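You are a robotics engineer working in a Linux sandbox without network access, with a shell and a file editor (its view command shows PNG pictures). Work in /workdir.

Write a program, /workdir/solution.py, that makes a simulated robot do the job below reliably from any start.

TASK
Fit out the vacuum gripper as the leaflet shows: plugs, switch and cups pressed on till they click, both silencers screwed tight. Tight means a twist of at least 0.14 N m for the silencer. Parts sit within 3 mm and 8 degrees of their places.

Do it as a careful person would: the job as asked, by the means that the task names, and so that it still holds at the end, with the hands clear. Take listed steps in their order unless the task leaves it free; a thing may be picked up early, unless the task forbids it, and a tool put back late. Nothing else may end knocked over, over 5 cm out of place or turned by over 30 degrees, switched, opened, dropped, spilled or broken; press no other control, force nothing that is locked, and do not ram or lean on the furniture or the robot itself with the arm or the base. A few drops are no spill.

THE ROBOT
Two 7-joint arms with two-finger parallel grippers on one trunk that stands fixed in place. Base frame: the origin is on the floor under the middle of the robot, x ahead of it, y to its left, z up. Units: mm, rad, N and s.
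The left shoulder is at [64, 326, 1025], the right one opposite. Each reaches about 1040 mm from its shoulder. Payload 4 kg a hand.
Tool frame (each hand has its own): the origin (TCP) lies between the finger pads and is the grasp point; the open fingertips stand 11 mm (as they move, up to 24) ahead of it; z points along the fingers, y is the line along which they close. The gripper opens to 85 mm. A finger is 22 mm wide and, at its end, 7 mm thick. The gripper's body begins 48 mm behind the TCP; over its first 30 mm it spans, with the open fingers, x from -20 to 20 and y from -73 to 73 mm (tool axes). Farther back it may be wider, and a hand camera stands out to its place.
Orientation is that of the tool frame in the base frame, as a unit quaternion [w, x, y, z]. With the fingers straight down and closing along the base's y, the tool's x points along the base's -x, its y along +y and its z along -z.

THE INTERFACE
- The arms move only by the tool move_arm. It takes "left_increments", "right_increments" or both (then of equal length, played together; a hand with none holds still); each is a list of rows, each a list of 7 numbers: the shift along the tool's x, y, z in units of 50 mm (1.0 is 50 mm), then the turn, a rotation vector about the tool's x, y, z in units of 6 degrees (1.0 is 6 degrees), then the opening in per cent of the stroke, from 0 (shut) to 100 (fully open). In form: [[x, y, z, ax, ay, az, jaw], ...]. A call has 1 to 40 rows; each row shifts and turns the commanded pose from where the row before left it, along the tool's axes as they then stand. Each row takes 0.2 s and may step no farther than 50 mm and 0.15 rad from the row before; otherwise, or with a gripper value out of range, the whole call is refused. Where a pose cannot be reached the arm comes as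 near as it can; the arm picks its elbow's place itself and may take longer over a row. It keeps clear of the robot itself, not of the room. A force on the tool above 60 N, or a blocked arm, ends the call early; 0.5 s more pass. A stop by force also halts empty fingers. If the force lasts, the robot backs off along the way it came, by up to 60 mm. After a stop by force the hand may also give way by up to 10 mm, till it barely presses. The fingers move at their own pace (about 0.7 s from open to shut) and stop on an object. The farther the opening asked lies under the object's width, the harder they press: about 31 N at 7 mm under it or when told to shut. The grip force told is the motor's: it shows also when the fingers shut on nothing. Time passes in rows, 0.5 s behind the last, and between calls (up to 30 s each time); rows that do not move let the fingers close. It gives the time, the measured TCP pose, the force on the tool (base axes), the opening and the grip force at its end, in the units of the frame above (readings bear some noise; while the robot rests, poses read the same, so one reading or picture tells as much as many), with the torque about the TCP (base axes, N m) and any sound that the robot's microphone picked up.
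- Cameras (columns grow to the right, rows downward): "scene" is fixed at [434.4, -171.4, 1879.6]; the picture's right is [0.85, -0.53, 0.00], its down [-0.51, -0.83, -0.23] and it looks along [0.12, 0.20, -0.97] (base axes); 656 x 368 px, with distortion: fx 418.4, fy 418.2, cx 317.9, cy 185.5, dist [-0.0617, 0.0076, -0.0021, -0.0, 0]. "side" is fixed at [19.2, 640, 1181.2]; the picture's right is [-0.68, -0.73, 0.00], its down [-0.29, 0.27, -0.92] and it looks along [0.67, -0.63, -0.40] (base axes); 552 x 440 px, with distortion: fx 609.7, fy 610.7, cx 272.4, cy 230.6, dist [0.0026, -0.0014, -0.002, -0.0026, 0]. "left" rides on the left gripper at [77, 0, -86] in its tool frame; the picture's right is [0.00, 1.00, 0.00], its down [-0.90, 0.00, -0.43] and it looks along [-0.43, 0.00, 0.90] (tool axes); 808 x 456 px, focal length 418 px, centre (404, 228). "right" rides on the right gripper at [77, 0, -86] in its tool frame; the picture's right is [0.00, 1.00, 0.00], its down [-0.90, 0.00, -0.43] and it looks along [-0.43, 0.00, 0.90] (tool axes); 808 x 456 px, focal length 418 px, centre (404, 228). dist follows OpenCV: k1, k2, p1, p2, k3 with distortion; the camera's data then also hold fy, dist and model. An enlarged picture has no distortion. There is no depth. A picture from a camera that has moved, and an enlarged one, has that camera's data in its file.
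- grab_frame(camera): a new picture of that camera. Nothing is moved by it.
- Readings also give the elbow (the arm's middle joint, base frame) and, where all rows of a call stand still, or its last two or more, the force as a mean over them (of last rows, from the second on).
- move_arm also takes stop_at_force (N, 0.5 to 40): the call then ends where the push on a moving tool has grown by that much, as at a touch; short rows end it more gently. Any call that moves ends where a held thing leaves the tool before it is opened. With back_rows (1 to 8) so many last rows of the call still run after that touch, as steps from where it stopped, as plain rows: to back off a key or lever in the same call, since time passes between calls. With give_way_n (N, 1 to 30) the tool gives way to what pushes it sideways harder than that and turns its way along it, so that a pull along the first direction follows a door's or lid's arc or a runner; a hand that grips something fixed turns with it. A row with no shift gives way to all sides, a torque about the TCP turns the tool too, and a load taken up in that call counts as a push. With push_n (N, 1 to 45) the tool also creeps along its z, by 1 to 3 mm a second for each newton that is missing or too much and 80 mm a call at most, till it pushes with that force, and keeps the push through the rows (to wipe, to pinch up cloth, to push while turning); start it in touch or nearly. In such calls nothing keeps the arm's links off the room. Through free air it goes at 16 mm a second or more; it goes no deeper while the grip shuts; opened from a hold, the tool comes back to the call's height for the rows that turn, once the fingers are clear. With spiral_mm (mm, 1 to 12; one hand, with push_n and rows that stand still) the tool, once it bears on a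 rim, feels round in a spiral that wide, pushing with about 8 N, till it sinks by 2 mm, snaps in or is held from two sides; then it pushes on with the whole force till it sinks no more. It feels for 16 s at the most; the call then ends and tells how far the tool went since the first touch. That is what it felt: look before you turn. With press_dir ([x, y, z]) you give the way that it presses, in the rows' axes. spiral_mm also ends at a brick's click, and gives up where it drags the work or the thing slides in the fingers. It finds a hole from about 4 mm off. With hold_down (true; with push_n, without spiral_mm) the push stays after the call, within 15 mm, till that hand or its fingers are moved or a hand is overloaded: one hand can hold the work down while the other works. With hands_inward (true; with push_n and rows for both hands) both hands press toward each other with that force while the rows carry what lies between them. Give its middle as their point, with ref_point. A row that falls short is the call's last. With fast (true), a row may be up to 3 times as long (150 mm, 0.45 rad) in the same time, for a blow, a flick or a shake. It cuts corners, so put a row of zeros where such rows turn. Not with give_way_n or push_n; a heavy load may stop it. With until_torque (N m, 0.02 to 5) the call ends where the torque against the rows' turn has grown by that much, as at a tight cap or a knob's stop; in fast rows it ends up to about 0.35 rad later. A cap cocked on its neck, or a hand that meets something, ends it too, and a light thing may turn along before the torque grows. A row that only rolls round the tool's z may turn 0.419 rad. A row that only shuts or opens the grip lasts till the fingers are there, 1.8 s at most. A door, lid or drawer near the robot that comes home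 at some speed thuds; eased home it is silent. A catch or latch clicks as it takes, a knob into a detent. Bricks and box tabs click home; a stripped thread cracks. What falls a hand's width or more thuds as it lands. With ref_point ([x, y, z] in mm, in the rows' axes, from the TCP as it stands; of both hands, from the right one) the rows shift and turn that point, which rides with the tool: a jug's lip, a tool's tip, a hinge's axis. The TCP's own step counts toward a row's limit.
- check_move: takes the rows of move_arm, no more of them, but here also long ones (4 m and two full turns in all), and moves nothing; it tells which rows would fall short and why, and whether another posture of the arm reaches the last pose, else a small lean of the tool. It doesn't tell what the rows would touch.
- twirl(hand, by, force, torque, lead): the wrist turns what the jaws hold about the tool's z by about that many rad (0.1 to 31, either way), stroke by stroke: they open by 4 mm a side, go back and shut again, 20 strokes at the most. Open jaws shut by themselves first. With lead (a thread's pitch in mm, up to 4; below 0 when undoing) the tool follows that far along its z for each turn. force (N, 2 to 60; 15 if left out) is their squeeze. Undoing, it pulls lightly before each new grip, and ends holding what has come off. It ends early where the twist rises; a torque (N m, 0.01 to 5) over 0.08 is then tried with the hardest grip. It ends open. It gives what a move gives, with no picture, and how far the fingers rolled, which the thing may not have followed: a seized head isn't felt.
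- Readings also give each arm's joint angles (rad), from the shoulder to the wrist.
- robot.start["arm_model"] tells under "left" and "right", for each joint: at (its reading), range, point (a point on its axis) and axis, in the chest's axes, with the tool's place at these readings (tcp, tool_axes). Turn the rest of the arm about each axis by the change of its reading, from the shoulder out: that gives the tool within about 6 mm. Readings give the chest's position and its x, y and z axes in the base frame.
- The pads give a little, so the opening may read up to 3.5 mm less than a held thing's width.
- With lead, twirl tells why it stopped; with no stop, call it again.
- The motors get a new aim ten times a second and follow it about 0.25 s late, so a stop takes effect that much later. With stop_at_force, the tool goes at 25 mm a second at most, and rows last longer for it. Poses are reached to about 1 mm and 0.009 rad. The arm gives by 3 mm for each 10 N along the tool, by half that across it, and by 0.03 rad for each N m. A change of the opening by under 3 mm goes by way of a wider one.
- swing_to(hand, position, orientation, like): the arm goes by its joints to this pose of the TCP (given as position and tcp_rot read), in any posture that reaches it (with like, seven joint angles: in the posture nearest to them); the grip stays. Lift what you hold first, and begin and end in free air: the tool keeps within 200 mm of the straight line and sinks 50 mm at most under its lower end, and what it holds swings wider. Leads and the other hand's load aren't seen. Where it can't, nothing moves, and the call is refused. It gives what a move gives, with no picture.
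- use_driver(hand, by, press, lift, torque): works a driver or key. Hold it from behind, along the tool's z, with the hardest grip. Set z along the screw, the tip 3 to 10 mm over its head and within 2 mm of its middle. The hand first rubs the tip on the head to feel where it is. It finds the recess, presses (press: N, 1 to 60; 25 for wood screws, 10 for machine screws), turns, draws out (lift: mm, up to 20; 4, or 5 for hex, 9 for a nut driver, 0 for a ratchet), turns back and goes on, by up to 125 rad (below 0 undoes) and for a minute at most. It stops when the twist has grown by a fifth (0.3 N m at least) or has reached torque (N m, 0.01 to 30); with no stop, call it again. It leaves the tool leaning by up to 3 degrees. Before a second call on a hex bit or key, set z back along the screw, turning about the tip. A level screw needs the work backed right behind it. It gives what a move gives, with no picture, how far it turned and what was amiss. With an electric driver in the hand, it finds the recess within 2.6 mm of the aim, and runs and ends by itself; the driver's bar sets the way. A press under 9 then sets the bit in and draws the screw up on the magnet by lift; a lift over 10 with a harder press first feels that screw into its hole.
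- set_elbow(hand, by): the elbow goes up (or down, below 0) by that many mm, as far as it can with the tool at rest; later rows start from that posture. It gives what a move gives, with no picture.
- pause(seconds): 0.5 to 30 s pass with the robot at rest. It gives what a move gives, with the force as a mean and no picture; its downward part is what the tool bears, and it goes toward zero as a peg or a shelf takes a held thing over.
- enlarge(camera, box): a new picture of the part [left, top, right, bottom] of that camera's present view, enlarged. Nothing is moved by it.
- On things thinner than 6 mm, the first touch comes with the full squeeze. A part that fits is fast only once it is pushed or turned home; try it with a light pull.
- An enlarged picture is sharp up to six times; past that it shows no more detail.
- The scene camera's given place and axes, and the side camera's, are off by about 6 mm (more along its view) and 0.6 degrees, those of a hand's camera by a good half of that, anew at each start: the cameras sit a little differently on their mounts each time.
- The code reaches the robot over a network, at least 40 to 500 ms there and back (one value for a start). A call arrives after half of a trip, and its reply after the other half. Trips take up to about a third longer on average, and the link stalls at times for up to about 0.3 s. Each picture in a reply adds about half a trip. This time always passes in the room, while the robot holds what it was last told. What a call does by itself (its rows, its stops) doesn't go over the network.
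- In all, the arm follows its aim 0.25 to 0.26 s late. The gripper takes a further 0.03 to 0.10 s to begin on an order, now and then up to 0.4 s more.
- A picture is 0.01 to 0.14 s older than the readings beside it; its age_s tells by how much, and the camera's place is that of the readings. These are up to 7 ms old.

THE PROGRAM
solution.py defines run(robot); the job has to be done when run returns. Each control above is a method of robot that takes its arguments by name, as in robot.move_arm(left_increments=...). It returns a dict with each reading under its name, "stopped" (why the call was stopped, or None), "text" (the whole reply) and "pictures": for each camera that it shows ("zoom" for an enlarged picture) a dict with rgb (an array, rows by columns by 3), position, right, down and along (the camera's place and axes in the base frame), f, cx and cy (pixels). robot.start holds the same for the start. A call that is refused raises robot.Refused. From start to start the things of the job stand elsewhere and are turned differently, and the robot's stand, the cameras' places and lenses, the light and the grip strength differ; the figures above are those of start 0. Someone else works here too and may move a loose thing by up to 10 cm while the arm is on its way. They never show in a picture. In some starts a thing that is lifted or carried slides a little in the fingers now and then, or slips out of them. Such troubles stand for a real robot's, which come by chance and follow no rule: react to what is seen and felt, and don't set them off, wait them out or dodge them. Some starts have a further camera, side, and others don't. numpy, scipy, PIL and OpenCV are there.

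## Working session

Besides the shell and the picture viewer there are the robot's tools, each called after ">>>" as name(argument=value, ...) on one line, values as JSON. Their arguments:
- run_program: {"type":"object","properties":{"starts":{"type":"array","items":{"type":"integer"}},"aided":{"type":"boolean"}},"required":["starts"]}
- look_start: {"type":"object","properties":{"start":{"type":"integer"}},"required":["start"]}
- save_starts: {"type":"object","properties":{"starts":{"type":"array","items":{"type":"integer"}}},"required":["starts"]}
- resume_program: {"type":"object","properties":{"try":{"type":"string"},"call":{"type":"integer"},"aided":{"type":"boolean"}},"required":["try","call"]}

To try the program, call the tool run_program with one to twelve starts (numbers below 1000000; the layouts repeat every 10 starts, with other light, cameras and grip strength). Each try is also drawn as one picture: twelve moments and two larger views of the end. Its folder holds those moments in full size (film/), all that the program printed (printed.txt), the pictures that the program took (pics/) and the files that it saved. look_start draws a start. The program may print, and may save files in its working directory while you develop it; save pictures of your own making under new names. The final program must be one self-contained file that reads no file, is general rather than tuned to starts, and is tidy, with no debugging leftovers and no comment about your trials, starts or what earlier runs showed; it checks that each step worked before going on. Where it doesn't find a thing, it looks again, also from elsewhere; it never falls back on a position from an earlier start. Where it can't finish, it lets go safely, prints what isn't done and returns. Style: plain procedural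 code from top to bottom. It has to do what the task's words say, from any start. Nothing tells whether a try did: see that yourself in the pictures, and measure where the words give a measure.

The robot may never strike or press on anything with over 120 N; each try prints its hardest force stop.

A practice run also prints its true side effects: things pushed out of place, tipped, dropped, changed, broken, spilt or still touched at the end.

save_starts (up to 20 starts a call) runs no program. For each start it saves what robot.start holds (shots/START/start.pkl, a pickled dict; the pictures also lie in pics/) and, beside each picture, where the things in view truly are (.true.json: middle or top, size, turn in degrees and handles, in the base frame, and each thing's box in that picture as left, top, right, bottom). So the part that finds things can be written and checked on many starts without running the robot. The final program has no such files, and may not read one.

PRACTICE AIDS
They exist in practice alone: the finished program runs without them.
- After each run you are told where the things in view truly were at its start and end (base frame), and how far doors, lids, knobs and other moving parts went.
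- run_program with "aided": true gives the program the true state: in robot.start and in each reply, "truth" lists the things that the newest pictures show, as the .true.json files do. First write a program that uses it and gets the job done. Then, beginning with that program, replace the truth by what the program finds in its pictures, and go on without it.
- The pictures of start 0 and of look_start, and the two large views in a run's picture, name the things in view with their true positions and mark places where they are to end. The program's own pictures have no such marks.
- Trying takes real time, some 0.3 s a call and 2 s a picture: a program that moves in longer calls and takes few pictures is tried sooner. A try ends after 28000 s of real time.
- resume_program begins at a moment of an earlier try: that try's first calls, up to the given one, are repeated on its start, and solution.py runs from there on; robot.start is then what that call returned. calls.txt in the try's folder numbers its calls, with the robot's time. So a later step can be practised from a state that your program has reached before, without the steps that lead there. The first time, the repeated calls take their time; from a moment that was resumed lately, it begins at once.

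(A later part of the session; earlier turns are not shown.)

```bash
cd /workdir && cat src/d_vision.py src/e_find.py
```

```text
# ---------------------------------------------------------------- pictures

def make_view(picture, hand=None):
    """A picture with its camera's place, prepared for finding edges."""
    rgb, f = picture["rgb"], picture["f"]
    centre = np.array([picture["cx"], picture["cy"]]) - 0.5
    if picture.get("dist") is not None:
        K = np.array([[f, 0, centre[0]], [0, f, centre[1]], [0, 0, 1]])
        rgb = cv2.undistort(rgb, K * [[1], [1], [1]] + np.diag([0, picture["fy"] - f, 0]), np.array(picture["dist"]), None, K)
    u, _, vt = np.linalg.svd(np.stack([picture["right"], picture["down"], picture["along"]], 1))
    view = dict(hand=hand, given=(np.array(picture["position"], float), u @ vt), f=f, centre=centre, rgb=rgb,
                soft=cv2.GaussianBlur(np.sqrt(rgb.astype(np.float32)), (0, 0), 0.8), fields={},
                cover=np.full(rgb.shape[:2], -999, np.float32))
    view["c"], view["C"] = view["given"]
    if hand:
        place_camera(view, STATE["frame"][hand], STATE["mount"][hand])
        p, R = tool_pose(hand)
        for points in finger_pieces(reading(hand, "opening")):
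            paint(view, view["cover"], points @ R.T + p, 999)
        view["cover"] = cv2.dilate(view["cover"], np.ones((5, 5)))
    return view


def place_camera(view, frame, mount):
    """Set the camera's place c and axes C in the cell frame, allowing for how it sits on its mount."""
    (origin, axes), (position, given) = frame, view["given"]
    view["c"] = axes.T @ (position + given @ mount[:3] - origin)
    view["C"] = axes.T @ given @ rot(mount[3:] / 1000)


def project(view, points):
    d = (points - view["c"]).reshape(-1, 3) @ view["C"]
    return (d[:, :2] * (view["f"] / np.maximum(d[:, 2:], 1)) + view["centre"]).reshape(points.shape[:-1] + (2,))


def on_plane(view, pixels, z):
    rays = np.c_[(pixels - view["centre"]) / view["f"], np.ones(len(pixels))] @ view["C"].T
    return view["c"] + rays * (z - view["c"][2]) / np.minimum(rays[:, 2:], -1e-3)


def paint(view, image, points, value):
    points = points[(points - view["c"]) @ view["C"][:, 2] > 3]
    if len(points) > 2:
        cv2.fillConvexPoly(image, cv2.convexHull(np.clip(project(view, points), -2e4, 2e4).round().astype(np.int32)), value)


def behind(view, solids):
    """The view, knowing that these solids hide what lies below them. Its cover holds their heights."""
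    slabs = []
    for solid in solids:
        middle, axes, half, radius = solid[0], solid[1:4], solid[4], solid[5, 0]
        rim = (corners(-half[0], half[0], -half[1], half[1], 0, 0)[::2, None] + lathe([(0, radius)])[::5]).reshape(-1, 3)
        levels = np.linspace(-half[2], half[2], int(min(2 + half[2] / 4, 25)))
        slabs += [np.vstack([rim + low * UP, rim + high * UP]) @ axes.T + middle for low, high in zip(levels, levels[1:])]
    cover = np.full_like(view["cover"], -999)
    for points in sorted(slabs, key=lambda points: points[:, 2].max()):
        paint(view, cover, points, points[:, 2].max())
    return dict(view, cover=np.maximum(view["cover"], cv2.dilate(cover, np.ones((5, 5)))))


def shrunk(view, times):
    """The view with fewer pixels, for rough searches."""
    def smaller(image, way):
        return cv2.resize(image, None, fx=1 / times, fy=1 / times, interpolation=way)

    return dict(view, f=view["f"] / times, centre=(view["centre"] + 0.5) / times - 0.5, fields={},
                soft=cv2.GaussianBlur(smaller(view["soft"], cv2.INTER_AREA), (0, 0), 0.6),
                cover=smaller(view["cover"], cv2.INTER_NEAREST))


def look_up(image, pixels, outside=0.0):
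    """The image's values at an array of places."""
    flat = pixels.reshape(-1, pixels.shape[-2], 2).astype(np.float32)
    values = cv2.remap(image, flat, None, cv2.INTER_LINEAR, borderMode=cv2.BORDER_CONSTANT, borderValue=(outside,) * 4)
    return values.reshape(pixels.shape[:-1] + image.shape[2:])


def take_view(hand, target=None, width=0):
    """A picture from the hand; with a target, enlarged to about that width (mm) round it."""
    call("pause", seconds=0.5)
    if target is None:
        return make_view(call("grab_frame", camera=hand)["pictures"][hand], hand)
    p, R = tool_pose(hand)
    d = (target - p - R @ CAMERA_AT) @ R @ CAMERA_AXES
    size = np.array([808, 456])
    half = size / 2 * np.clip(418 * width / d[2] / 456, 1 / 3, 1)
    middle = np.clip(d[:2] / d[2] * 418 + size / 2, half, size - half)
    box = [int(round(b)) for b in (*(middle - half), *(middle + half))]
    return make_view(call("enlarge", camera=hand, box=box)["pictures"]["zoom"], hand)


def draw_shape(view, shape, p, R):
    """The shape's pieces as they cover each other in this view.

    Gives an image of piece numbers (-1 where there is none), its top left corner in the view,
    and the pieces from back to front, each with the points and pixels of its rim.
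    """
    c = R.T @ (view["c"] - p)
    rims = []
    for index in np.argsort([-np.linalg.norm(part["order_at"] - c) for part in shape]):
        points = shape[index]["points"]
        pixels = np.clip(project(view, points @ R.T + p), -2e4, 2e4)
        hull = cv2.convexHull(pixels.astype(np.float32), returnPoints=False)[:, 0]
        rims.append((index, points[hull], pixels[hull]))
    every, size = np.vstack([rim[2] for rim in rims]), np.array(view["cover"].shape[::-1])
    low, high = np.clip(every.min(0) - 4, 0, size - 1).astype(int), np.clip(every.max(0) + 5, 1, size).astype(int)
    layers = np.full((high - low)[::-1], -1, np.int16)
    for index, _, pixels in rims:
        cv2.fillConvexPoly(layers, np.round((pixels - low) * 16).astype(np.int32), int(index), shift=4)
    return layers, low, rims


def whole_outline(view, shape, p, R, spacing=4.0):
    """Points of the shape that would show as edges in this view, and their normals in the picture."""
    layers, low, rims = draw_shape(view, shape, p, R)
    rank_of, found = np.full(len(shape) + 1, -1), []
    for rank, (index, points, pixels) in enumerate(rims):
        rank_of[index] = rank
        if shape[index]["colour"] == "letters":
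            continue
        sides = pixels - np.roll(pixels, 1, 0)
        lengths = np.linalg.norm(sides, axis=1) + 1e-9
        ends = np.cumsum(lengths)
        marks = np.arange(spacing / 2, ends[-1], max(spacing, ends[-1] / 300))
        k = np.searchsorted(ends, marks)
        back = ((ends[k] - marks) / lengths[k])[:, None]
        found.append((points[k] * (1 - back) + points[k - 1] * back, sides[k, ::-1] * [1, -1] / lengths[k, None], np.full(len(k), rank)))
    points, normals, ranks = (np.concatenate(values) for values in zip(*found))
    pixels = project(view, points @ R.T + p) - low
    outer, inner = (np.clip(np.round(pixels + s * normals).astype(int), 0, np.array(layers.shape[::-1]) - 1) for s in (2, -2))
    shown = (rank_of[layers[outer[:, 1], outer[:, 0]]] < ranks) & (rank_of[layers[inner[:, 1], inner[:, 0]]] <= ranks)
    return points[shown], normals[shown]


def outline(view, shape, p, R):
    """The part of the outline that is in sight."""
    points, normals = whole_outline(view, shape, p, R)
    seen = in_sight(view, points @ R.T + p) if len(points) else []
    return points[seen], normals[seen]


def in_sight(view, points):
    """Which points lie in the picture, with nothing known in front of them."""
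    pixels = project(view, points)
    return look_up(view["cover"], pixels, 999.0) < points[..., 2] + 1


def nearest_edges(view, pixels, normals, reach):
    """How far along each normal the best edge lies (pixels), and its strength."""
    steps = np.arange(-reach - 1, reach + 1.01, 0.5)
    line = cv2.remap(view["soft"], (pixels[:, None] + normals[:, None] * steps[:, None]).astype(np.float32), None,
                     cv2.INTER_LINEAR, borderMode=cv2.BORDER_REPLICATE)
    slope, steps = np.linalg.norm(line[:, 2:] - line[:, :-2], axis=2), steps[1:-1]
    peaks = np.zeros_like(slope)
    peaks[:, 1:-1] = slope[:, 1:-1] * (slope[:, 1:-1] >= np.maximum(slope[:, 2:], slope[:, :-2]))
    k = np.clip((np.sqrt(peaks) * np.exp(-0.5 * (steps / reach) ** 2)).argmax(1), 1, len(steps) - 2)
    i = np.arange(len(k))
    before, top, after = slope[i, k - 1], slope[i, k], slope[i, k + 1]
    return steps[k] + 0.5 * np.clip(0.5 * (before - after) / np.minimum(before - 2 * top + after, -1e-6), -0.5, 0.5), peaks[i, k]


def fit_edges(shape, views, arrange, spread, reaches, x=None):
    """Fit a shape's outline to the edges in the views.

    arrange(x) gives the shape's pose for the unknowns x, and may move the cameras;
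    spread is how far each unknown is expected to lie from 0. Gives x and the share of edges met.
    """
    spread = np.array(spread, float)
    x, met = np.zeros(len(spread)) if x is None else x, 0.0
    for reach in reaches:
        p, R = arrange(x)
        matches, trust, total = [], [], 0
        for view in views:
            points, normals = outline(view, shape, p, R)
            if len(points) > 5:
                pixels = project(view, points @ R.T + p)
                offset, strength = nearest_edges(view, pixels, normals, reach)
                good = strength > 0.12
                total += len(points)
                matches.append((view, points[good], normals[good], ((pixels * normals).sum(1) + offset)[good]))
                trust.append(np.full(good.sum(), 4 * min(1, 40 / len(points))))
        if not matches:
            break

        def misses(x):
            p, R = arrange(x)
            return np.concatenate([(project(view, points @ R.T + p) * normals).sum(1) - edge
                                   for view, points, normals, edge in matches])

        miss = misses(x)
        slopes = np.array([misses(x + step) - miss for step in np.diag(spread) / 100]) * 100
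        change = np.zeros(len(x))
        for _ in range(6):
            weighted = slopes * np.concatenate(trust) / (1 + ((miss + change @ slopes) / max(0.6, reach / 4)) ** 2)
            change = -np.linalg.solve(weighted @ slopes.T + np.eye(len(x)), weighted @ miss + x / spread)
        x = x + change * spread
        met = (np.abs(miss + change @ slopes) < 1.0).sum() / total
    arrange(x)
    return x, met


def edge_field(view):
    """Per pixel: the edge's direction as a doubled angle, scaled by how clear the edge is."""
    fields = view["fields"]
    if "edges" not in fields:
        gx, gy = (cv2.Sobel(view["soft"], cv2.CV_32F, *order, scale=0.125) for order in ((1, 0), (0, 1)))
        xx, yy, xy = (gx * gx).sum(2), (gy * gy).sum(2), (gx * gy).sum(2)
        field = np.dstack([xx - yy, 2 * xy]) * (np.tanh(np.sqrt(xx + yy) / 0.2) / (xx + yy + 1e-6))[..., None]
        fields["edges"] = cv2.GaussianBlur(field, (0, 0), 0.7)
    return fields["edges"]


def ramp(values, zero, one):
    return np.clip((values - zero) / (one - zero), 0, 1)


def colour_field(view, colour):
    """Per pixel: how well it agrees with a colour, from 0 to 1."""
    fields = view["fields"]
    if colour not in fields:
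        logs = np.log(view["soft"] ** 2 + 8)
        red, blue, light = logs[..., 0] - logs[..., 1], logs[..., 2] - logs[..., 1], logs.mean(2)
        hue, vivid = np.degrees(np.arctan2(blue, red)), np.hypot(red, blue)
        dark = ramp(light - (np.percentile(light, 65) + 5.0) / 2, -0.45, -0.9)
        for name, (middle, spread) in HUES.items():
            fields[name] = ramp(vivid, 0.18, 0.32) * ramp(np.abs((hue - middle + 180) % 360 - 180), spread + 10, spread)
        fields["black"] = dark * ramp(vivid, 0.45, 0.3)
        fields["white"] = (1 - dark) * ramp(vivid, 0.35, 0.22)
        fields["steel"] = ramp(light, 3.6, 4.1) * ramp(vivid, 0.4, 0.28)
        fields["letters"] = 1 - dark
    return fields[colour]


def sweep(view, field, points, shifts):
    """A field's values at the points, for each shift of them, and which are in sight."""
    a, b = ((points - view["c"]) @ view["C"]).astype(np.float32), (shifts @ view["C"]).astype(np.float32)
    scale = np.float32(view["f"]) / np.maximum(a[:, 2, None] + b[:, 2], 1)
    x, y = ((a[:, k, None] + b[:, k]) * scale + np.float32(view["centre"][k]) for k in (0, 1))
    cover = cv2.remap(view["cover"], x, y, cv2.INTER_NEAREST, borderMode=cv2.BORDER_CONSTANT, borderValue=999)
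    return cv2.remap(field, x, y, cv2.INTER_LINEAR), cover < points[:, 2, None] + shifts[:, 2] + 1


def edge_scores(view, shape, p, R, shifts):
    """For each shift of the shape: how well edges follow its outline, and the share of it in sight."""
    points, normals = whole_outline(view, shape, p, R)
    if not len(points):
        return np.zeros(len(shifts)), np.zeros(len(shifts))
    some = np.linspace(0, len(points) - 1, min(len(points), 90)).astype(int)
    edges, seen = sweep(view, edge_field(view), points[some] @ R.T + p, shifts)
    nx, ny = normals[some].T.astype(np.float32)
    along = (nx * nx - ny * ny) @ (edges[..., 0] * seen) + (2 * nx * ny) @ (edges[..., 1] * seen)
    return along / np.maximum(seen.sum(0), 1), seen.mean(0)


def colour_scores(view, shape, p, R, shifts):
    """For each shift of the shape: how well the picture agrees with its colours."""
    layers, low, _ = draw_shape(view, shape, p, R)
    agree, total = np.zeros(len(shifts)), np.full(len(shifts), 1e-6)
    for index, part in enumerate(shape):
        pixels = np.argwhere(layers == index)[:, ::-1] + low
        if len(pixels):
            points = on_plane(view, pixels[::1 + len(pixels) // 23], (R @ part["points"].mean(0) + p)[2])
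            values, seen = sweep(view, colour_field(view, part["colour"]), points, shifts)
            agree += np.sqrt(len(pixels)) * (values * seen).mean(0)
            total += np.sqrt(len(pixels)) * seen.mean(0)
    return agree / total


def scores(kind, views, p, R, shifts=np.zeros((1, 3))):
    """How well a thing at this pose, for each shift, explains the views; and how many views' worth of it they show."""
    shape, total, sight = MODELS[kind]["shape"], np.zeros(len(shifts)), np.zeros(len(shifts))
    for view in views:
        edges, seen = edge_scores(view, shape, p, R, shifts)
        if seen.any():
            total += seen * edges * (colour_scores(view, shape, p, R, shifts) if kind in PARTS else 1)
            sight += seen
    return total / np.maximum(sight, 0.5), sight


def square_grid(half, step):
    line = np.arange(-half, half + 1e-6, step)
    return np.array([(x, y, 0.0) for x in line for y in line])


# ---------------------------------------------------------------- finding the body

def spot_body(view):
    """Rough place and turn of the body in a view given in the base frame, from its brass and black bosses."""
    scale = view["f"] / (view["c"][2] - PLATE_HEIGHT)
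    logs = np.log(cv2.GaussianBlur(view["rgb"].astype(np.float32), (0, 0), 4 * scale) + 8)
    yellow = (logs[..., 0] + logs[..., 1]) / 2 - logs[..., 2] - np.abs(logs[..., 0] - logs[..., 1] - 0.15) / 2
    light = logs.mean(2)
    relief = yellow - cv2.GaussianBlur(yellow, (0, 0), 15 * scale)
    size = 2 * int(10 * scale) + 1
    rows, columns = np.nonzero((relief == cv2.dilate(relief, np.ones((size, size)))) & (relief > 0.05))
    order = np.argsort(-relief[rows, columns])[:40]
    brass, black = (np.array([(x, y, 0.67 * h) for x, y, _, h, _, c in BOSSES if c == colour]) for colour in ("brass", "black"))
    bare = np.array([(x, y, 0) for x, y in ((-75, 20), (-72, -25), (-15, 20), (-5, -10), (25, -15), (24, -48),
                                            (60, 10), (60, 45), (-55, -50), (-15, 52))])
    turns = np.array([rot_z(a) for a in np.radians(np.arange(0, 360, 2))])
    best = (0.0, None, None)
    for seed in on_plane(view, np.c_[columns[order], rows[order]], PLATE_HEIGHT + brass[0, 2]):
        for at in seed + square_grid(4, 4):
            on_brass, on_black, on_bare = (project(view, (points - brass[0]) @ turns.transpose(0, 2, 1) + at)
                                           for points in (brass, black, bare))
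            bare_yellow, bare_light = look_up(yellow, on_bare, np.nan), look_up(light, on_bare, np.nan)
            yellower = np.minimum(look_up(yellow, on_brass, np.nan) - np.median(bare_yellow, 1)[:, None], 0.5)
            darker = np.minimum(np.median(bare_light, 1)[:, None] - look_up(light, on_black, np.nan), 0.8)
            score = np.nan_to_num(2 * yellower.min(1) + darker.mean(1) + darker.min(1) - 4 * bare_yellow.std(1) - bare_light.std(1))
            k = score.argmax()
            if score[k] > best[0]:
                best = (score[k], at - turns[k] @ brass[0], turns[k])
    return best


def set_frame(hand, origin, axes):
    STATE["frame"][hand] = (origin, axes)
    STATE["aim"][hand] = tool_pose(hand)


def body_guesses():
    """Rough frames of the body: from the scene camera, then from the hands as they turn round."""
    for _ in range(2):
        yield spot_body(make_view(call("grab_frame", camera="scene")["pictures"]["scene"]))
    for bearing, hand in itertools.product((0, 0.6, -0.6, 1.2), HANDS):
        bearing *= 1 if hand == "left" else -1
        set_frame(hand, np.zeros(3), np.eye(3))
        if swing(hand, shoulder(hand) + rot_z(bearing) @ [560, 0, 140], tool_axes(bearing, 0.55)):
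            view = take_view(hand)
            swing(hand, *rest_pose(hand))
            yield spot_body(view)


def aim_camera(hands, target, eye, heading=None):
    """Bring a hand camera near to eye, looking at target. Gives the hand, or None.

    heading is the wanted turn of the picture about the line of sight, from the arm's easiest.
    """
    solids, balls, options = obstacles(), hand_balls(85), []
    for hand in hands:
        outward = unit((target - shoulder_in_cell(hand)) * [1, 1, 0])
        for back, roll in itertools.product(range(-120, 281, 40), np.radians(np.arange(-120, 121, 15))):
            at = eye - back * outward
            along = unit(target - at)
            right = unit(np.cross(along, rot_z(roll) @ outward))
            R = np.stack([right, np.cross(along, right), along], 1) @ CAMERA_AXES.T
            p = at - R @ CAMERA_AT
            cost = strain(hand, p, R) + abs(back) / 40 + (hand != STATE["busy"]) * 1.5
            cost += 3 * abs(right[1]) if heading is None else 2 * abs(roll - heading)
            options.append((cost, hand, p, R))
    tries = 0
    for cost, hand, p, R in sorted(options, key=lambda option: option[0]):
        if np.isinf(cost) or tries == 3:
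            break
        if clearance(hand, p, R, balls, solids) > 25:
            tries += 1
            if travel(hand, p, R):
                return hand
    return None


def calibrate(hand):
    """Find the body's exact frame, and how the camera sits on this hand, from three views."""
    shape, views = MODELS["body"]["shape"], []
    for heading, eye in ((0, (0, -30, 270)), (1.3, (60, -40, 240)), (-1.3, (-60, -40, 240))):
        if not aim_camera([hand], np.zeros(3), np.array(eye, float), heading):
            continue
        views.append(take_view(hand))
        origin, axes = STATE["frame"][hand]
        if len(views) == 1:
            shifts = square_grid(30, 1.5)
            trials = [(edge_scores(views[0], shape, np.zeros(3), rot_z(a), shifts)[0], a) for a in np.radians(np.arange(-6, 6.1, 1))]
            scores, turn = max(trials, key=lambda trial: trial[0].max())
            origin, axes = origin + axes @ shifts[scores.argmax()], axes @ rot_z(turn)
        mount, found = STATE["mount"][hand], {}

        def arrange(x):
            found.update(frame=(origin + x[:3], axes @ rot_z(x[3] / 1000)), mount=mount + x[4:])
            for view in views:
                place_camera(view, found["frame"], found["mount"])
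            return np.zeros(3), np.eye(3)

        reaches = (6, 4, 3, 2) if len(views) == 1 else (14, 10, 7, 5, 3, 2, 2)
        _, met = fit_edges(shape, views, arrange, np.array([5, 5, 1, 20, 3, 3, 3, 5, 5, 5.0]), reaches)
        if met < 0.5:
            return []
        STATE["mount"][hand] = found["mount"]
        set_frame(hand, *found["frame"])
    return views if len(views) > 1 else []


def find_body():
    """Settle the cell frame for each hand that can work there. Gives the views taken."""
    for score, origin, axes in body_guesses():
        if score < 1.2:
            continue
        views, STATE["hands"] = [], []
        for hand in HANDS:
            set_frame(hand, origin, axes)
        for hand in sorted(HANDS, key=lambda hand: np.linalg.norm(shoulder_in_cell(hand))):
            if STATE["hands"]:
                if np.linalg.norm(shoulder_in_cell(hand)) > 940:
                    break
                set_frame(hand, *STATE["frame"][STATE["hands"][0]])
            taken = calibrate(hand) or calibrate(hand)
            if not taken:
                break
            views += taken
            STATE["hands"].append(hand)
        if views:
            return views
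        if STATE["busy"]:
            park(STATE["busy"])
    return []


def survey():
    """Views of the whole table, from before and behind the body."""
    views = []
    for x, y in ((-260, -170), (-240, 110), (20, 130), (290, 110), (260, -150), (0, -190)):
        hand = aim_camera(STATE["hands"], np.array([1.05 * x, 0.5 * y - 15, TABLE]), np.array([x, y, 340.0]))
        if hand:
            views.append(take_view(hand))
    return views
```

```bash
cd /workdir && cat src/f_things.py src/g_plan.py src/z_run.py src/dev_tail.py w/t6.py w/data.py w/t4.py
```

```text
# ---------------------------------------------------------------- finding the loose things

def new_thing(kind, p, R, score=1.0):
    return dict(kind=kind, p=p, R=R, score=score, mounted=False)


def middle_of(thing):
    return thing["p"] + thing["R"] @ MODELS[thing["kind"]]["middle"]


def loose_parts():
    return [thing for thing in STATE["things"] if thing["kind"] in PARTS and not thing["mounted"]]


def hiding_solids():
    """What may hide a loose part: the higher furniture, the body with what is on it, the nests and the leaflet."""
    furniture = [block(*limits) for limits in FURNITURE if TABLE < limits[5] < 300]
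    return furniture + MODELS["body"]["solids"] + solids_of([t for t in STATE["things"] if t["kind"] not in PARTS or t["mounted"]])


def ground(points):
    """The height of what lies under these points: the table, a nest or the body."""
    z = np.full(points.shape[:-1], TABLE)
    for nest in STATE["things"]:
        if nest["kind"] in NESTS:
            z[(np.abs((points - nest["p"]) @ nest["R"])[..., :2] < [57, 54.5]).all(-1)] = NEST_TOP
    z[(np.abs(points[..., :2]) < [124, 74]).all(-1)] = 0
    return z


def resting_ways(kind):
    """The ways in which a part can rest, upright first."""
    if kind == "switch":
        return [np.eye(3), rot_x(np.pi / 2), rot_x(-np.pi / 2), rot_y(np.pi / 2), rot_y(-np.pi / 2), rot_x(np.pi)]
    lying = rot_y(1.32 if kind == "cup" else np.pi / 2)
    return [np.eye(3), lying] + ([rot_x(np.pi)] if kind in ("plug", "silencer", "cup") else [])


def resting_place(kind, R, middle, level):
    """Where the foot of a part is, if it rests at that level with its middle over that point."""
    model = MODELS[kind]
    return np.r_[(middle - R @ model["middle"])[:2], level - (model["points"] @ R[2]).min()]


def headings(kind, R, step=15):
    round_from_above = kind != "switch" and abs(R[2, 2]) > 0.9
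    return [R] if round_from_above else [rot_z(a) @ R for a in np.radians(np.arange(0, 360, step))]


def backed(score, sight):
    """A score, lowered where less than two full views back it."""
    return score * np.sqrt(np.minimum(sight / 2, 1))


def merit(thing):
    """How well a find is borne out. Shiny pins show poorly, and most parts stand upright."""
    standing = thing["R"][2, 2] > 0.9
    return backed(thing["score"], thing["sight"]) + standing * (0.15 if thing["kind"] == "pin" else 0.06)


def refined(thing, views, reaches=(4, 3, 2, 2), slack=3.0):
    """The thing with its pose fitted to the views."""
    kind, middle = thing["kind"], middle_of(thing)
    tilt = 0.002 if kind not in PARTS else 0.03 if abs(thing["R"][2, 2]) < 0.9 else 0.005

    def arrange(x):
        R = rot(x[3:]) @ thing["R"]
        return middle + x[:3] - R @ MODELS[kind]["middle"], R

    turn = 0.1 if len(headings(kind, thing["R"])) > 1 or kind not in PARTS else 1e-4
    p, R = arrange(fit_edges(MODELS[kind]["shape"], views, arrange, [slack, slack, 0.3, tilt, tilt, turn], reaches)[0])
    score, sight = scores(kind, views, p, R)
    return dict(thing, p=p, R=R, score=score[0], sight=sight[0])


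def find_stand(kind, views, around, half, turns):
    """The leaflet or a nest, somewhere round its usual place on the table."""
    shifts, trials = square_grid(half, 4), []
    rough = [shrunk(view, 3) for view in best_views(views, np.array([*around, TABLE]), 4, shifts + [*around, TABLE])]
    for R in map(rot_z, np.radians(turns)):
        score, sight = scores(kind, rough, np.array([*around, TABLE]), R, shifts)
        score *= np.sqrt(sight)
        trials.append((score.max(), shifts[score.argmax()] + [*around, TABLE], R))
    best = sorted(trials, key=lambda trial: -trial[0])[:3]
    found = [refined(refined(new_thing(kind, p, R), rough, (3, 2, 2), 10), views) for _, p, R in best]
    return max(found, key=lambda thing: thing["score"])


def table_grid(step):
    x0, x1, y0, y1 = TABLE_AREA
    x, y = np.meshgrid(np.arange(x0, x1, step), np.arange(y0, y1, step))
    return np.dstack([x, y, np.zeros_like(x)]).astype(float)


def peaks(values, least, size):
    """Rows and columns of the highest local peaks."""
    found = np.argwhere((values >= cv2.dilate(values, np.ones((size, size)))) & (values > least))
    return found[np.argsort(-values[tuple(found.T)])][:14]


def agreement(views, fields, points):
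    """The mean of the fields at these points, over the views that show them."""
    total, sight = np.zeros(points.shape[:-1]), np.zeros(points.shape[:-1])
    for view, field in zip(views, fields):
        pixels = project(view, points)
        seen = look_up(view["cover"], pixels, 999.0) < points[..., 2] + 1
        total += seen * look_up(field, pixels)
        sight += seen
    return total / np.maximum(sight, 1)


def colour_seeds(kind, way, views):
    """Places where the views agree on the part's main colour, if it rests this way."""
    model, colour, grid = MODELS[kind], PARTS[kind]["colour"], table_grid(2.5)
    heights = [(part["points"] @ way[2]).mean() for part in model["shape"] if part["colour"] == colour]
    grid[..., 2] = ground(grid) + heights[-1] - (model["points"] @ way[2]).min()
    agree = agreement(views, [colour_field(view, colour) for view in views], grid)
    return [grid[r, c] for r, c in peaks(cv2.GaussianBlur(agree, (0, 0), np.ptp(model["points"][:, 0]) / 9), 0.28, 9)]


def edge_seeds(kind, way, views):
    """Places where the views show the outline of a colourless part, if it rests this way."""
    grid, rough = table_grid(2.5), [shrunk(view, 1.5) for view in views]
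    grid[..., 2] = ground(grid)
    core = grid + UP * (0.8 * np.ptp(MODELS[kind]["points"] @ way[2]))
    busy = agreement(rough, [cv2.GaussianBlur(np.linalg.norm(edge_field(view), axis=2), (0, 0), 2.5) for view in rough], core)
    best = np.zeros(grid.shape[:2])
    for r, c in itertools.product(*(range(0, size, 32) for size in best.shape)):
        cells = tuple((np.argwhere(busy[r:r + 32, c:c + 32] > 0.33) + [r, c]).T)
        if len(cells[0]):
            tile = grid[cells]
            at, near = tile.mean(0), best_views(rough, tile.mean(0), 4, tile)
            for R in headings(kind, way, 20):
                if R[1, 2] > -1e-6:
                    score, sight = scores(kind, near, resting_place(kind, R, at, at[2]), R, tile - at)
                    best[cells] = np.maximum(best[cells], backed(score, sight))
    return [grid[r, c] for r, c in peaks(best, 0.25, 9)]


def best_views(views, at, count, points=None):
    """The nearest views that show something of these points."""
    points = at + square_grid(10, 10) + 12 * UP if points is None else points + 12 * UP
    return sorted((view for view in views if in_sight(view, points).mean() > 0.12), key=lambda view: np.linalg.norm(view["c"] - at))[:count]


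def part_near(kind, way, views, at, half):
    """The best pose for a part that rests this way near a point."""
    views, trials = best_views(views, at, 5), []
    rough, shifts = [shrunk(view, max(1, view["f"] / np.linalg.norm(view["c"] - at) / 0.7)) for view in views[:3]], square_grid(half, 2)
    for R, level in itertools.product(headings(kind, way), np.unique(ground(at + square_grid(8, 8)))):
        p = resting_place(kind, R, at, level)
        score = scores(kind, rough, p, R, shifts)[0] * (ground(at + shifts) == level)
        trials.append(new_thing(kind, p + shifts[score.argmax()], R, score.max()))
    trials.sort(key=lambda thing: -thing["score"])
    close = [thing for thing in trials[:4] if thing["score"] > trials[0]["score"] - 0.12]
    return max((refined(thing, views) for thing in close), key=lambda thing: thing["score"])


def clashes(thing, solids):
    """Whether a part would claim the same room as the solids."""
    core = MODELS[thing["kind"]]["middle"] * np.linspace(0.3, 1.7, 5)[:, None]
    return gap(np.c_[core @ thing["R"].T + thing["p"], np.full(5, 2.5)], solids) < 0


def missing(kind):
    return sum(step[0] == kind for step in STEPS) - sum(thing["kind"] == kind for thing in STATE["things"])


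def find_parts(views):
    """Add the loose parts that these views show to the known things: clear upright ones first, then the rest."""
    views, found = [behind(view, hiding_solids()) for view in views], []

    def search(kinds, upright):
        clear = [behind(view, solids_of(loose_parts())) for view in views]
        for kind in filter(missing, kinds):
            for way in resting_ways(kind)[:1] if upright else resting_ways(kind)[1:]:
                seeds = (edge_seeds if kind == "pin" else colour_seeds)(kind, way, clear)
                found.extend(part_near(kind, way, clear, seed, 8 if upright else 12) for seed in seeds)

    def accept(least):
        for thing in sorted(found, key=lambda thing: -merit(thing)):
            taken = [solid for solid in obstacles() if np.linalg.norm((solid[0] - thing["p"])[:2]) > 2.5 or solid[0, 2] != NEST_TOP + 6]
            if merit(thing) > least and missing(thing["kind"]) and not clashes(thing, taken):
                STATE["things"].append(thing)

    for kinds in (("cup", "plug", "cartridge", "switch"), ("silencer", "sleeve"), ("pin",)):
        for upright in (True, False):
            search(kinds, upright)
            accept(SURE)
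    accept(0.33)
    return found


def find_things(views):
    """Forget where the loose things were, and find them in these views."""
    STATE["things"] = [thing for thing in STATE["things"] if thing["mounted"]]
    clear = [behind(view, hiding_solids()) for view in views]
    stands = [find_stand("leaflet", clear, (-30, 230), 150, np.arange(-36, 37, 2))]
    stands += [find_stand(kind, clear, (x, -39), 110, np.arange(-44, 45, 4)) for kind, x in zip(NESTS, (-235, 235))]
    STATE["things"] += [thing for thing in stands if thing["score"] > 0.3]
    return find_parts(views)


# ---------------------------------------------------------------- planning grips

def grips(kind):
    """Ways to hold a part, best first. hold is the part's pose in the tool frame."""
    low, high = PARTS[kind]["grip"]
    found = []
    for quarter, lean in itertools.product(range(4 if kind == "switch" else 1), (0, 10, -10, 20, -20, 30, -30, 38, -38, 45, -45, 52)):
        width = 42 if quarter % 2 else PARTS[kind]["width"]
        R, tip = tool_axes(quarter * np.pi / 2, np.radians(lean)).T, fingertip(width)
        for aside, depth in itertools.product((0, -4, 4, -8, 8), (2, 4, 6, 9, 12, 15)):
            p = np.array([aside, 0, tip - depth]) - (high - 9) * R[:, 2]
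            axis = p + np.outer(np.arange(low, high, 0.5), R[:, 2])
            contact = ((np.abs(axis[:, 0]) < 11) & (axis[:, 2] < tip)).sum() / 2
            if contact >= 8.5 and (kind != "cup" or depth >= 6):
                cost = abs(lean) / (20 if lean > 0 else 14) + 0.15 * max(0, 21 - contact) + 0.012 * aside ** 2 + 0.3 * (quarter % 2)
                found.append(dict(cost=cost, family=(quarter, lean), hold=(p, R), width=width))
    return sorted(found, key=lambda grip: grip["cost"])


def tool_for(p, R, hold):
    """The tool's pose that puts a part, held so, at this pose."""
    axes = R @ hold[1].T
    return p - axes @ hold[0], axes


def easiest_turns(hand, kind, p, R, hold):
    """The part's poses that look alike, with what they cost the arm, easiest first."""
    alike = [R] if kind == "switch" else [R @ rot_z(a) for a in np.radians(np.arange(0, 360, 15))]
    options = [(strain(hand, *tool_for(p, axes, hold)), axes) for axes in alike if abs((axes @ hold[1][1])[2]) < 0.15]
    return sorted((option for option in options if np.isfinite(option[0])), key=lambda option: option[0])


def way_out(hand, p, R, direction, balls, load, solids):
    """The least room on a straight way from a pose up to cruising height, and where that way ends."""
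    lowest = moved_balls(np.vstack([balls, load]), p, R)[:, 2].min()
    end = p + direction * max(CRUISE - lowest, 15) / direction[2]
    if np.isinf(strain(hand, end, R)):
        return -1.0, end
    least, near = 99.0, solids[distances(p[None], solids)[:, 0] < 70]
    for share in np.linspace(0, 1, 9) ** 1.6:
        at = p + share * (end - p)
        least = min(least, clearance(hand, at, R, balls, solids))
        if least < LEAST_ROOM or direction[2] < 0.99 and gap(moved_balls(load, at, R), near) < -1.5:
            return -1.0, end
    return least, end


def best_access(hand, kind, p, turns, grip, solids, bound=np.inf):
    """The cheapest way for the hand to be at a part's place with this grip, and to get there and away."""
    best, load = None, load_balls(kind, grip["hold"])
    shut, opened = hand_balls(grip["width"]), {play: hand_balls(grip["width"] + play) for play in (12, 6)}
    for effort, axes in turns:
        if effort >= bound:
            break
        at, R = tool_for(p, axes, grip["hold"])
        room_shut = clearance(hand, at, R, shut, solids)
        if room_shut < LEAST_ROOM or effort + 0.5 * (5 - min(room_shut, 5)) >= bound:
            continue
        slanted = [] if R[2, 2] < -0.99 or p[2] > -10 else [unit(UP - R[:, 2]), -R[:, 2]]
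        for play, direction in itertools.product(opened, [UP] + slanted):
            cost = effort + (play < 12) * 0.8 + (direction[2] < 1) * 0.3
            if cost + 0.5 * (5 - min(room_shut, 5)) < bound:
                room, end = way_out(hand, at, R, direction, opened[play], load, solids)
                cost += 0.5 * (5 - min(room, room_shut, 5))
                if room > 0 and cost < bound:
                    bound, best = cost, dict(cost=cost, p=at, R=R, end=end, opening=grip["width"] + play, part_axes=axes)
    return best


def plan_transfer(thing, goals, bound=np.inf):
    """The cheapest hand and grip that take a part from where it is to one of the goals (place and axes)."""
    kind, solids, best, turns = thing["kind"], obstacles(thing), None, {}
    for grip, hand in itertools.product(grips(kind), STATE["hands"]):
        key = (hand, grip["family"])
        if key not in turns:
            turns[key] = [easiest_turns(hand, kind, p, R, grip["hold"]) for p, R in [(thing["p"], thing["R"])] + goals]
        here, *there = turns[key]
        if not here or not any(there):
            continue
        cost = grip["cost"] + 0.7 * (hand != STATE["busy"])
        easiest = min(options[0][0] for options in there if options)
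        pick = best_access(hand, kind, thing["p"], here, grip, solids, bound - cost - easiest - 0.1)
        for goal, options in zip(goals, there) if pick else ():
            place = best_access(hand, kind, goal[0], options, grip, solids, bound - cost - pick["cost"] - 0.1)
            if place:
                bound = cost + pick["cost"] + place["cost"]
                best = dict(cost=bound, thing=thing, hand=hand, grip=grip, pick=pick, goal=goal)
    return best


def free_spots(thing):
    """A few roomy places on the table where a part can be set down."""
    points = np.array([(x, y, TABLE + 12) for x in range(-320, 321, 20) for y in range(-190, 121, 20)], float)
    room = distances(points, obstacles(thing)[1:]).min(0)
    shoulders = [np.linalg.norm((points - shoulder_in_cell(hand))[:, :2], axis=1) for hand in STATE["hands"]]
    cost = np.abs(np.max(shoulders, 0) - 560) / 12 - np.minimum(room, 75) + np.abs(points[:, 0]) / 15
    cost += 99 * (np.linalg.norm((points - thing["p"])[:, :2], axis=1) < 50)
    spots = []
    for point in points[np.argsort(cost)]:
        if len(spots) < 3 and all(np.linalg.norm(point - spot) > 90 for spot in spots):
            spots.append(point)
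    return spots


def staging_goals(thing, upright):
    """Poses on the table from which a part is easy to take: upright, or lying with its top toward the arm."""
    goals, kind = [], thing["kind"]
    for spot in free_spots(thing):
        outward = spot - min(map(shoulder_in_cell, STATE["hands"]), key=lambda at: np.linalg.norm(at - spot))
        bearing = np.arctan2(outward[1], outward[0])
        if upright:
            poses = [rot_z(bearing + a) for a in np.radians(np.arange(0, 360, 45 if kind == "switch" else 360))]
        else:
            poses = [rot_z(bearing + np.pi - np.arctan2(way[1, 2], way[0, 2])) @ way for way in resting_ways(kind) if abs(way[2, 2]) < 0.9]
        goals += [(resting_place(kind, R, spot, TABLE), R) for R in poses]
    return goals


def plan_step(kind, seat):
    """What to do next to get a part of this kind to its seat: take it there, stand it up, turn it, or clear its neighbour away."""
    candidates = sorted((thing for thing in loose_parts() if thing["kind"] == kind), key=lambda thing: np.linalg.norm(thing["p"] - seat))
    best = None
    for thing in candidates:
        best = plan_transfer(thing, [(seat, np.eye(3))], best["cost"] - 1 if best else 13) or best
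    if best:
        return dict(best, to_seat=True)
    for upright, thing in itertools.product((True, False), candidates):
        if upright or thing["R"][2, 2] < 0.9:
            best = plan_transfer(thing, staging_goals(thing, upright))
            if best:
                return dict(best, to_seat=False)
    for thing in candidates:
        for other in sorted(loose_parts(), key=lambda other: np.linalg.norm(middle_of(other) - middle_of(thing)))[1:4]:
            best = plan_transfer(other, staging_goals(other, other["R"][2, 2] > 0.9))
            if best:
                return dict(best, to_seat=False)
    return None


def plan_strokes(thing):
    """The hand, grip and range of turns (from the first, clockwise) for screwing a silencer down."""
    solids, best, step = obstacles(thing), None, np.radians(10)
    for grip, hand in itertools.product(grips("silencer"), STATE["hands"]):
        if abs((grip["hold"][0] + 35 * grip["hold"][1][:, 2])[0]) > 1 or best and grip["cost"] > best["cost"]:
            continue
        balls = np.vstack([hand_balls(grip["width"]), hand_balls(grip["width"] + 10)])
        poses = [tool_for(thing["p"] - 2 * UP, rot_z(-k * step), grip["hold"]) for k in range(36)]
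        efforts = np.array([strain(hand, p, R) + (0 if clearance(hand, p, R, balls, solids) > 3 else np.inf) for p, R in poses])
        for first, count in itertools.product(range(36), range(5, 23, 2)):
            cost = grip["cost"] + 0.5 * efforts.take(range(first - 1, first + count + 2), mode="wrap").max() + 25 / count
            cost += 0.7 * (hand != STATE["busy"])
            if cost < (best["cost"] if best else np.inf):
                ends = [way_out(hand, *poses[k % 36], UP, balls, balls[:0], solids) for k in (first, first + count)]
                if min(room for room, _ in ends) > 0:
                    best = dict(cost=cost, hand=hand, grip=grip, first=-first * step, sweep=count * step, end=ends[0][1])
    return best


def prepare(robot):
    STATE.update(robot=robot, readings=dict(robot.start), sounds=[], things=[], busy=None, held=None, hands=[], aim={}, frame={},
                 jaw=dict.fromkeys(HANDS, 85.0), mount=dict.fromkeys(HANDS, np.zeros(6)))
    for hand in HANDS:
        set_frame(hand, np.zeros(3), np.eye(3))
        p, R = tool_pose(hand)
        move(hand, p + UP * max(0, 1120 - p[2]))
    for hand in HANDS + HANDS:
        if np.linalg.norm(tool_pose(hand)[0] - rest_pose(hand)[0]) > 10:
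            swing(hand, *rest_pose(hand))


def run(robot):
    prepare(robot)
    views = find_body()
    survey()


# ================= DEV ONLY =================
import pickle, time
np.set_printoptions(precision=2, suppress=True, linewidth=200)
DEVLOG = []
def dbg(*a): print(*a)
_call = call
def call(control, **kw):
    try:
        r = _call(control, **kw)
    except Exception as e:
        print('  !!', control, 'refused', str(e)[:300]); raise
    STATE['n'] = STATE.get('n', 0) + 1
    if control in ('move_arm', 'swing_to', 'twirl', 'set_elbow'):
        h = kw.get('hand') or ('left' if 'left_increments' in kw else 'right')
        p, R = tool_pose(h); A = STATE['frame'][h][1]
        o = {k: v for k, v in kw.items() if 'increments' not in k and k not in ('hand', 'position', 'orientation', 'like', 'press_dir')}
        e = {k: (v[:90] if isinstance(v, str) else v) for k, v in r.items() if v is not None and not k.startswith(('left_', 'right_', 'chest', 'text', 'pictures', 'truth', 'stopped in', 'stops so')) and 'allow' not in k and k != 't'}
        extra = ' dq %s' % np.round(np.array(r[h + '_joint angles']) - kw['like'], 2) if control == 'swing_to' else ' F %s T %s' % (np.round(A.T @ r[h + '_ft_force'], 1), np.round(A.T @ r[h + '_wrist_torque'], 2))
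        print('  #%d t%.1f %s %s' % (STATE['n'], r['t'], control[:5], h[0]), np.round(p, 1), 'yaw %.0f lean %.0f' % (np.degrees(np.arctan2(-R[0, 1] * -1, -R[1, 1])), np.degrees(np.arcsin(R[2, 0]))), 'op', r[h + '_opening'], extra, o or '', e or '')
    return r
_make_view = make_view
def make_view(picture, hand=None):
    v = _make_view(picture, hand)
    v['id'] = len(DEVLOG)
    DEVLOG.append(dict(picture={**picture, 'rgb': cv2.imencode('.png', picture['rgb'])[1]}, hand=hand, n=STATE.get('n'), frame=dict(STATE['frame']), mount=dict(STATE['mount']),
                       readings={k: x for k, x in STATE['readings'].items() if k.startswith(('left_', 'right_')) or k in ('t', 'truth')},
                       things=[{k: x for k, x in t.items() if k != 'views'} for t in STATE['things']]))
    return v
_fit_edges = fit_edges
def fit_edges(shape, views, arrange, spread, reaches):
    x, met = _fit_edges(shape, views, arrange, spread, reaches)
    if len(spread) == 10: print('  calib', len(views), x, 'met %.2f' % met)
    return x, met
_spot_body = spot_body
def spot_body(view):
    r = _spot_body(view); print('  spot', r[0], r[1]); return r
_run = run
def run(robot):
    t0 = time.process_time()
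    try:
        _run(robot)
    finally:
        print('cpu %.0f' % (time.process_time() - t0), 'frames', {h: (f[0], np.degrees(rotvec(f[1])[2])) for h, f in STATE['frame'].items()}, 'mounts', STATE['mount'])
        pickle.dump(dict(log=DEVLOG, frame=STATE['frame'], mount=STATE['mount']), open('log.pkl', 'wb'))
from data import *
def ang(R): return 'y%d l%d'%(np.degrees(np.arctan2(R[0,1],-R[1,1])),np.degrees(np.arcsin(R[2,0])))
for i in map(int,sys.argv[1:]):
    fr,mo=pickle.load(open('/workdir/w/cal011.pkl','rb'))[i]
    STATE.update(frame=fr,mount=mo,things=pickle.load(open(f'things{i}.pkl','rb')),held=None,busy='right',hands=['right','left'] if i in(0,2,3) else ['right'])
    out=[];t0=time.time()
    for kind,seat,mouth in STEPS:
        for _ in range(4):
            t=time.time(); pl=plan_step(kind,np.array(seat,float)); dt=time.time()-t
            if not pl: out.append(f'!!!{kind} NO PLAN {dt:.0f}s'); break
            th=pl['thing']
            if pl['cost']>5 or not pl['to_seat'] or dt>8: out.append('%s%s %s c%.1f %s at%s %s o%d %.0fs'%('' if pl['to_seat'] else 'STAGE ',th['kind'],pl['hand'][0],pl['cost'],pl['grip']['family'],th['p'][:2].round(),ang(pl['pick']['R']),pl['pick']['opening']-pl['grip']['width'],dt)+('' if pl['to_seat'] else ' ->%s z%s'%(pl['goal'][0].round(),pl['goal'][1][:,2].round(1))))
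            th['p'],th['R']=pl['goal']; STATE['busy']=pl['hand']
            if pl['to_seat']:
                th['mounted']=True
                if kind=='silencer':
                    t=time.time(); s=plan_strokes(th); out.append('screw '+(str((s['hand'],s['grip']['family'],round(s['sweep'],1),round(time.time()-t))) if s else 'NONE!!!'))
                break
    print(i,'%.0fs'%(time.time()-t0),'\n   '.join(out).replace('np.float64',''),flush=True)
import sys; sys.path.insert(0,'/workdir/w')
import sol
from sol import *
import pickle,time,os
from mont import mont
np.set_printoptions(precision=2, suppress=True, linewidth=200)
def load(run, frame=None, mount=None, which=None):
    d=pickle.load(open(f'/workdir/runs/{run}/log.pkl','rb'))
    STATE.update(frame=frame or d['frame'], mount=mount or d['mount'], things=[], held=None, busy=None, jaw=dict.fromkeys(HANDS,85.))
    views=[]
    for k,e in enumerate(d['log']):
        if which is not None and k not in which: views.append(None); continue
        STATE['readings']=e['readings']
        v=make_view({**e['picture'],'rgb':cv2.imdecode(e['picture']['rgb'],1)},e['hand']); v['entry']=e; v['id']=k
        if not e['hand']: place_camera(v,STATE['frame']['right'],np.zeros(6))
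        views.append(v)
    return d,views
def bgr(v): return np.ascontiguousarray(v['rgb'][...,::-1])
def overlay(v,items,scale=1,im=None):
    im=cv2.resize(bgr(v),None,fx=scale,fy=scale,interpolation=cv2.INTER_CUBIC) if im is None else im
    for shape,p,R,*c in items:
        pts,_=whole_outline(v,shape,p,R)
        for q in (project(v,pts@R.T+p)+.5)*scale-.5:
            if abs(q).max()<1e4: cv2.circle(im,tuple(int(round(a)) for a in q),0 if scale<2 else 1,c[0] if c else (0,255,255),-1)
    return im
def rectify(v,x0,x1,y0,y1,z,s):
    X,Y=np.meshgrid(np.arange(x0,x1,1/s),np.arange(y1,y0,-1/s))
    return cv2.remap(bgr(v),project(v,np.dstack([X,Y,np.full_like(X,z)])).astype(np.float32),None,cv2.INTER_CUBIC)
def load11(i):
    fr,mo=pickle.load(open('/workdir/w/cal011.pkl','rb'))[i]
    if i not in (0,2,3): fr['left']=fr['right']
    return load(f'011_start{i}',fr,mo)
def grid(im,x0,x1,y0,y1,s,step):
    for x in range(int(np.ceil(x0/step))*step,int(x1),step):
        cv2.line(im,(int((x-x0)*s),0),(int((x-x0)*s),8),(0,0,255),1); cv2.putText(im,str(x),(int((x-x0)*s)+2,18),0,.35,(0,0,255))
    for y in range(int(np.ceil(y0/step))*step,int(y1),step):
        cv2.line(im,(0,int((y1-y)*s)),(8,int((y1-y)*s)),(0,0,255),1); cv2.putText(im,str(y),(10,int((y1-y)*s)+4),0,.35,(0,0,255))
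    return im
def ray(v,px): return unit(v['C']@np.r_[(np.array(px)-v['centre'])/v['f'],1])
def tri(lines):
    A=sum(np.eye(3)-np.outer(d,d) for c,d in lines); b=sum((np.eye(3)-np.outer(d,d))@c for c,d in lines)
    P=np.linalg.solve(A,b); return P,max(np.linalg.norm(np.cross(P-c,d)) for c,d in lines)
NAMES={'plug':'plug','switch':'switch','pin':'pin','cartridge':'cartridge','silencer':'silencer','sleeve':'sleeve','cup':'cup'}
def truth(d,which=None):
    o,A=STATE['frame']['right']; out=[]
    for e in (d['log'] if which is None else [d['log'][k] for k in which]):
        for t in e['readings'].get('truth',[]):
            k=[n for n in NAMES if n in t['name']]
            if not k or 'centre' not in t: continue
            c=A.T@(np.array(t['centre'])-o)
            if not any(u['kind']==k[0] and np.linalg.norm(u['c']-c)<5 for u in out): out.append(dict(kind=k[0],c=c,tilt=t.get('tilt'),foot=t['foot_top_z'][0]-790,yaw=t['yaw']))
    return out
from data import *
import sys
for i in map(int,sys.argv[1:]):
    d,vs=load11(i); T=truth(d)
    vs=[v for v in vs if v['hand'] and v['entry']['frame'][v['hand']][0].any()]
    use=vs[-6:]+vs[:1]
    t=time.time(); found=find_things(use); print('start',i,'%.1fs'%(time.time()-t))
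    line=[]
    for th in STATE['things']:
        m=middle_of(th)
        if th['kind'] not in PARTS: continue
        e=min([np.linalg.norm(u['c']-m) for u in T if u['kind']==th['kind']]+[99])
        if e>2.5 or merit(th)<.62 or th['kind']=='pin': line.append('%s %.2f e%.1f'%(th['kind'][:3],merit(th),e)+(' %s z%s'%(m.round(),th['R'][:,2].round(1)) if e>2.5 else ''))
    print('  ',' | '.join(line))
    rest=[f for f in found if not any(clashes(f,solids_of([k])) for k in loose_parts()) and not clashes(f,MODELS['body']['solids'])]
    print('   missing',{k:missing(k) for k in PARTS if missing(k)},'best rest',[(f['kind'],float(round(merit(f),2)),middle_of(f).round().tolist()) for f in sorted(rest,key=lambda f:-merit(f))[:3]])
    pickle.dump(STATE['things'],open(f'/workdir/w/things{i}.pkl','wb'))
    mont([overlay(v,[(MODELS[t['kind']]['shape'],t['p'],t['R']) for t in STATE['things']]) for v in use[:6]],2,f'/workdir/w/s{i}.png')
```

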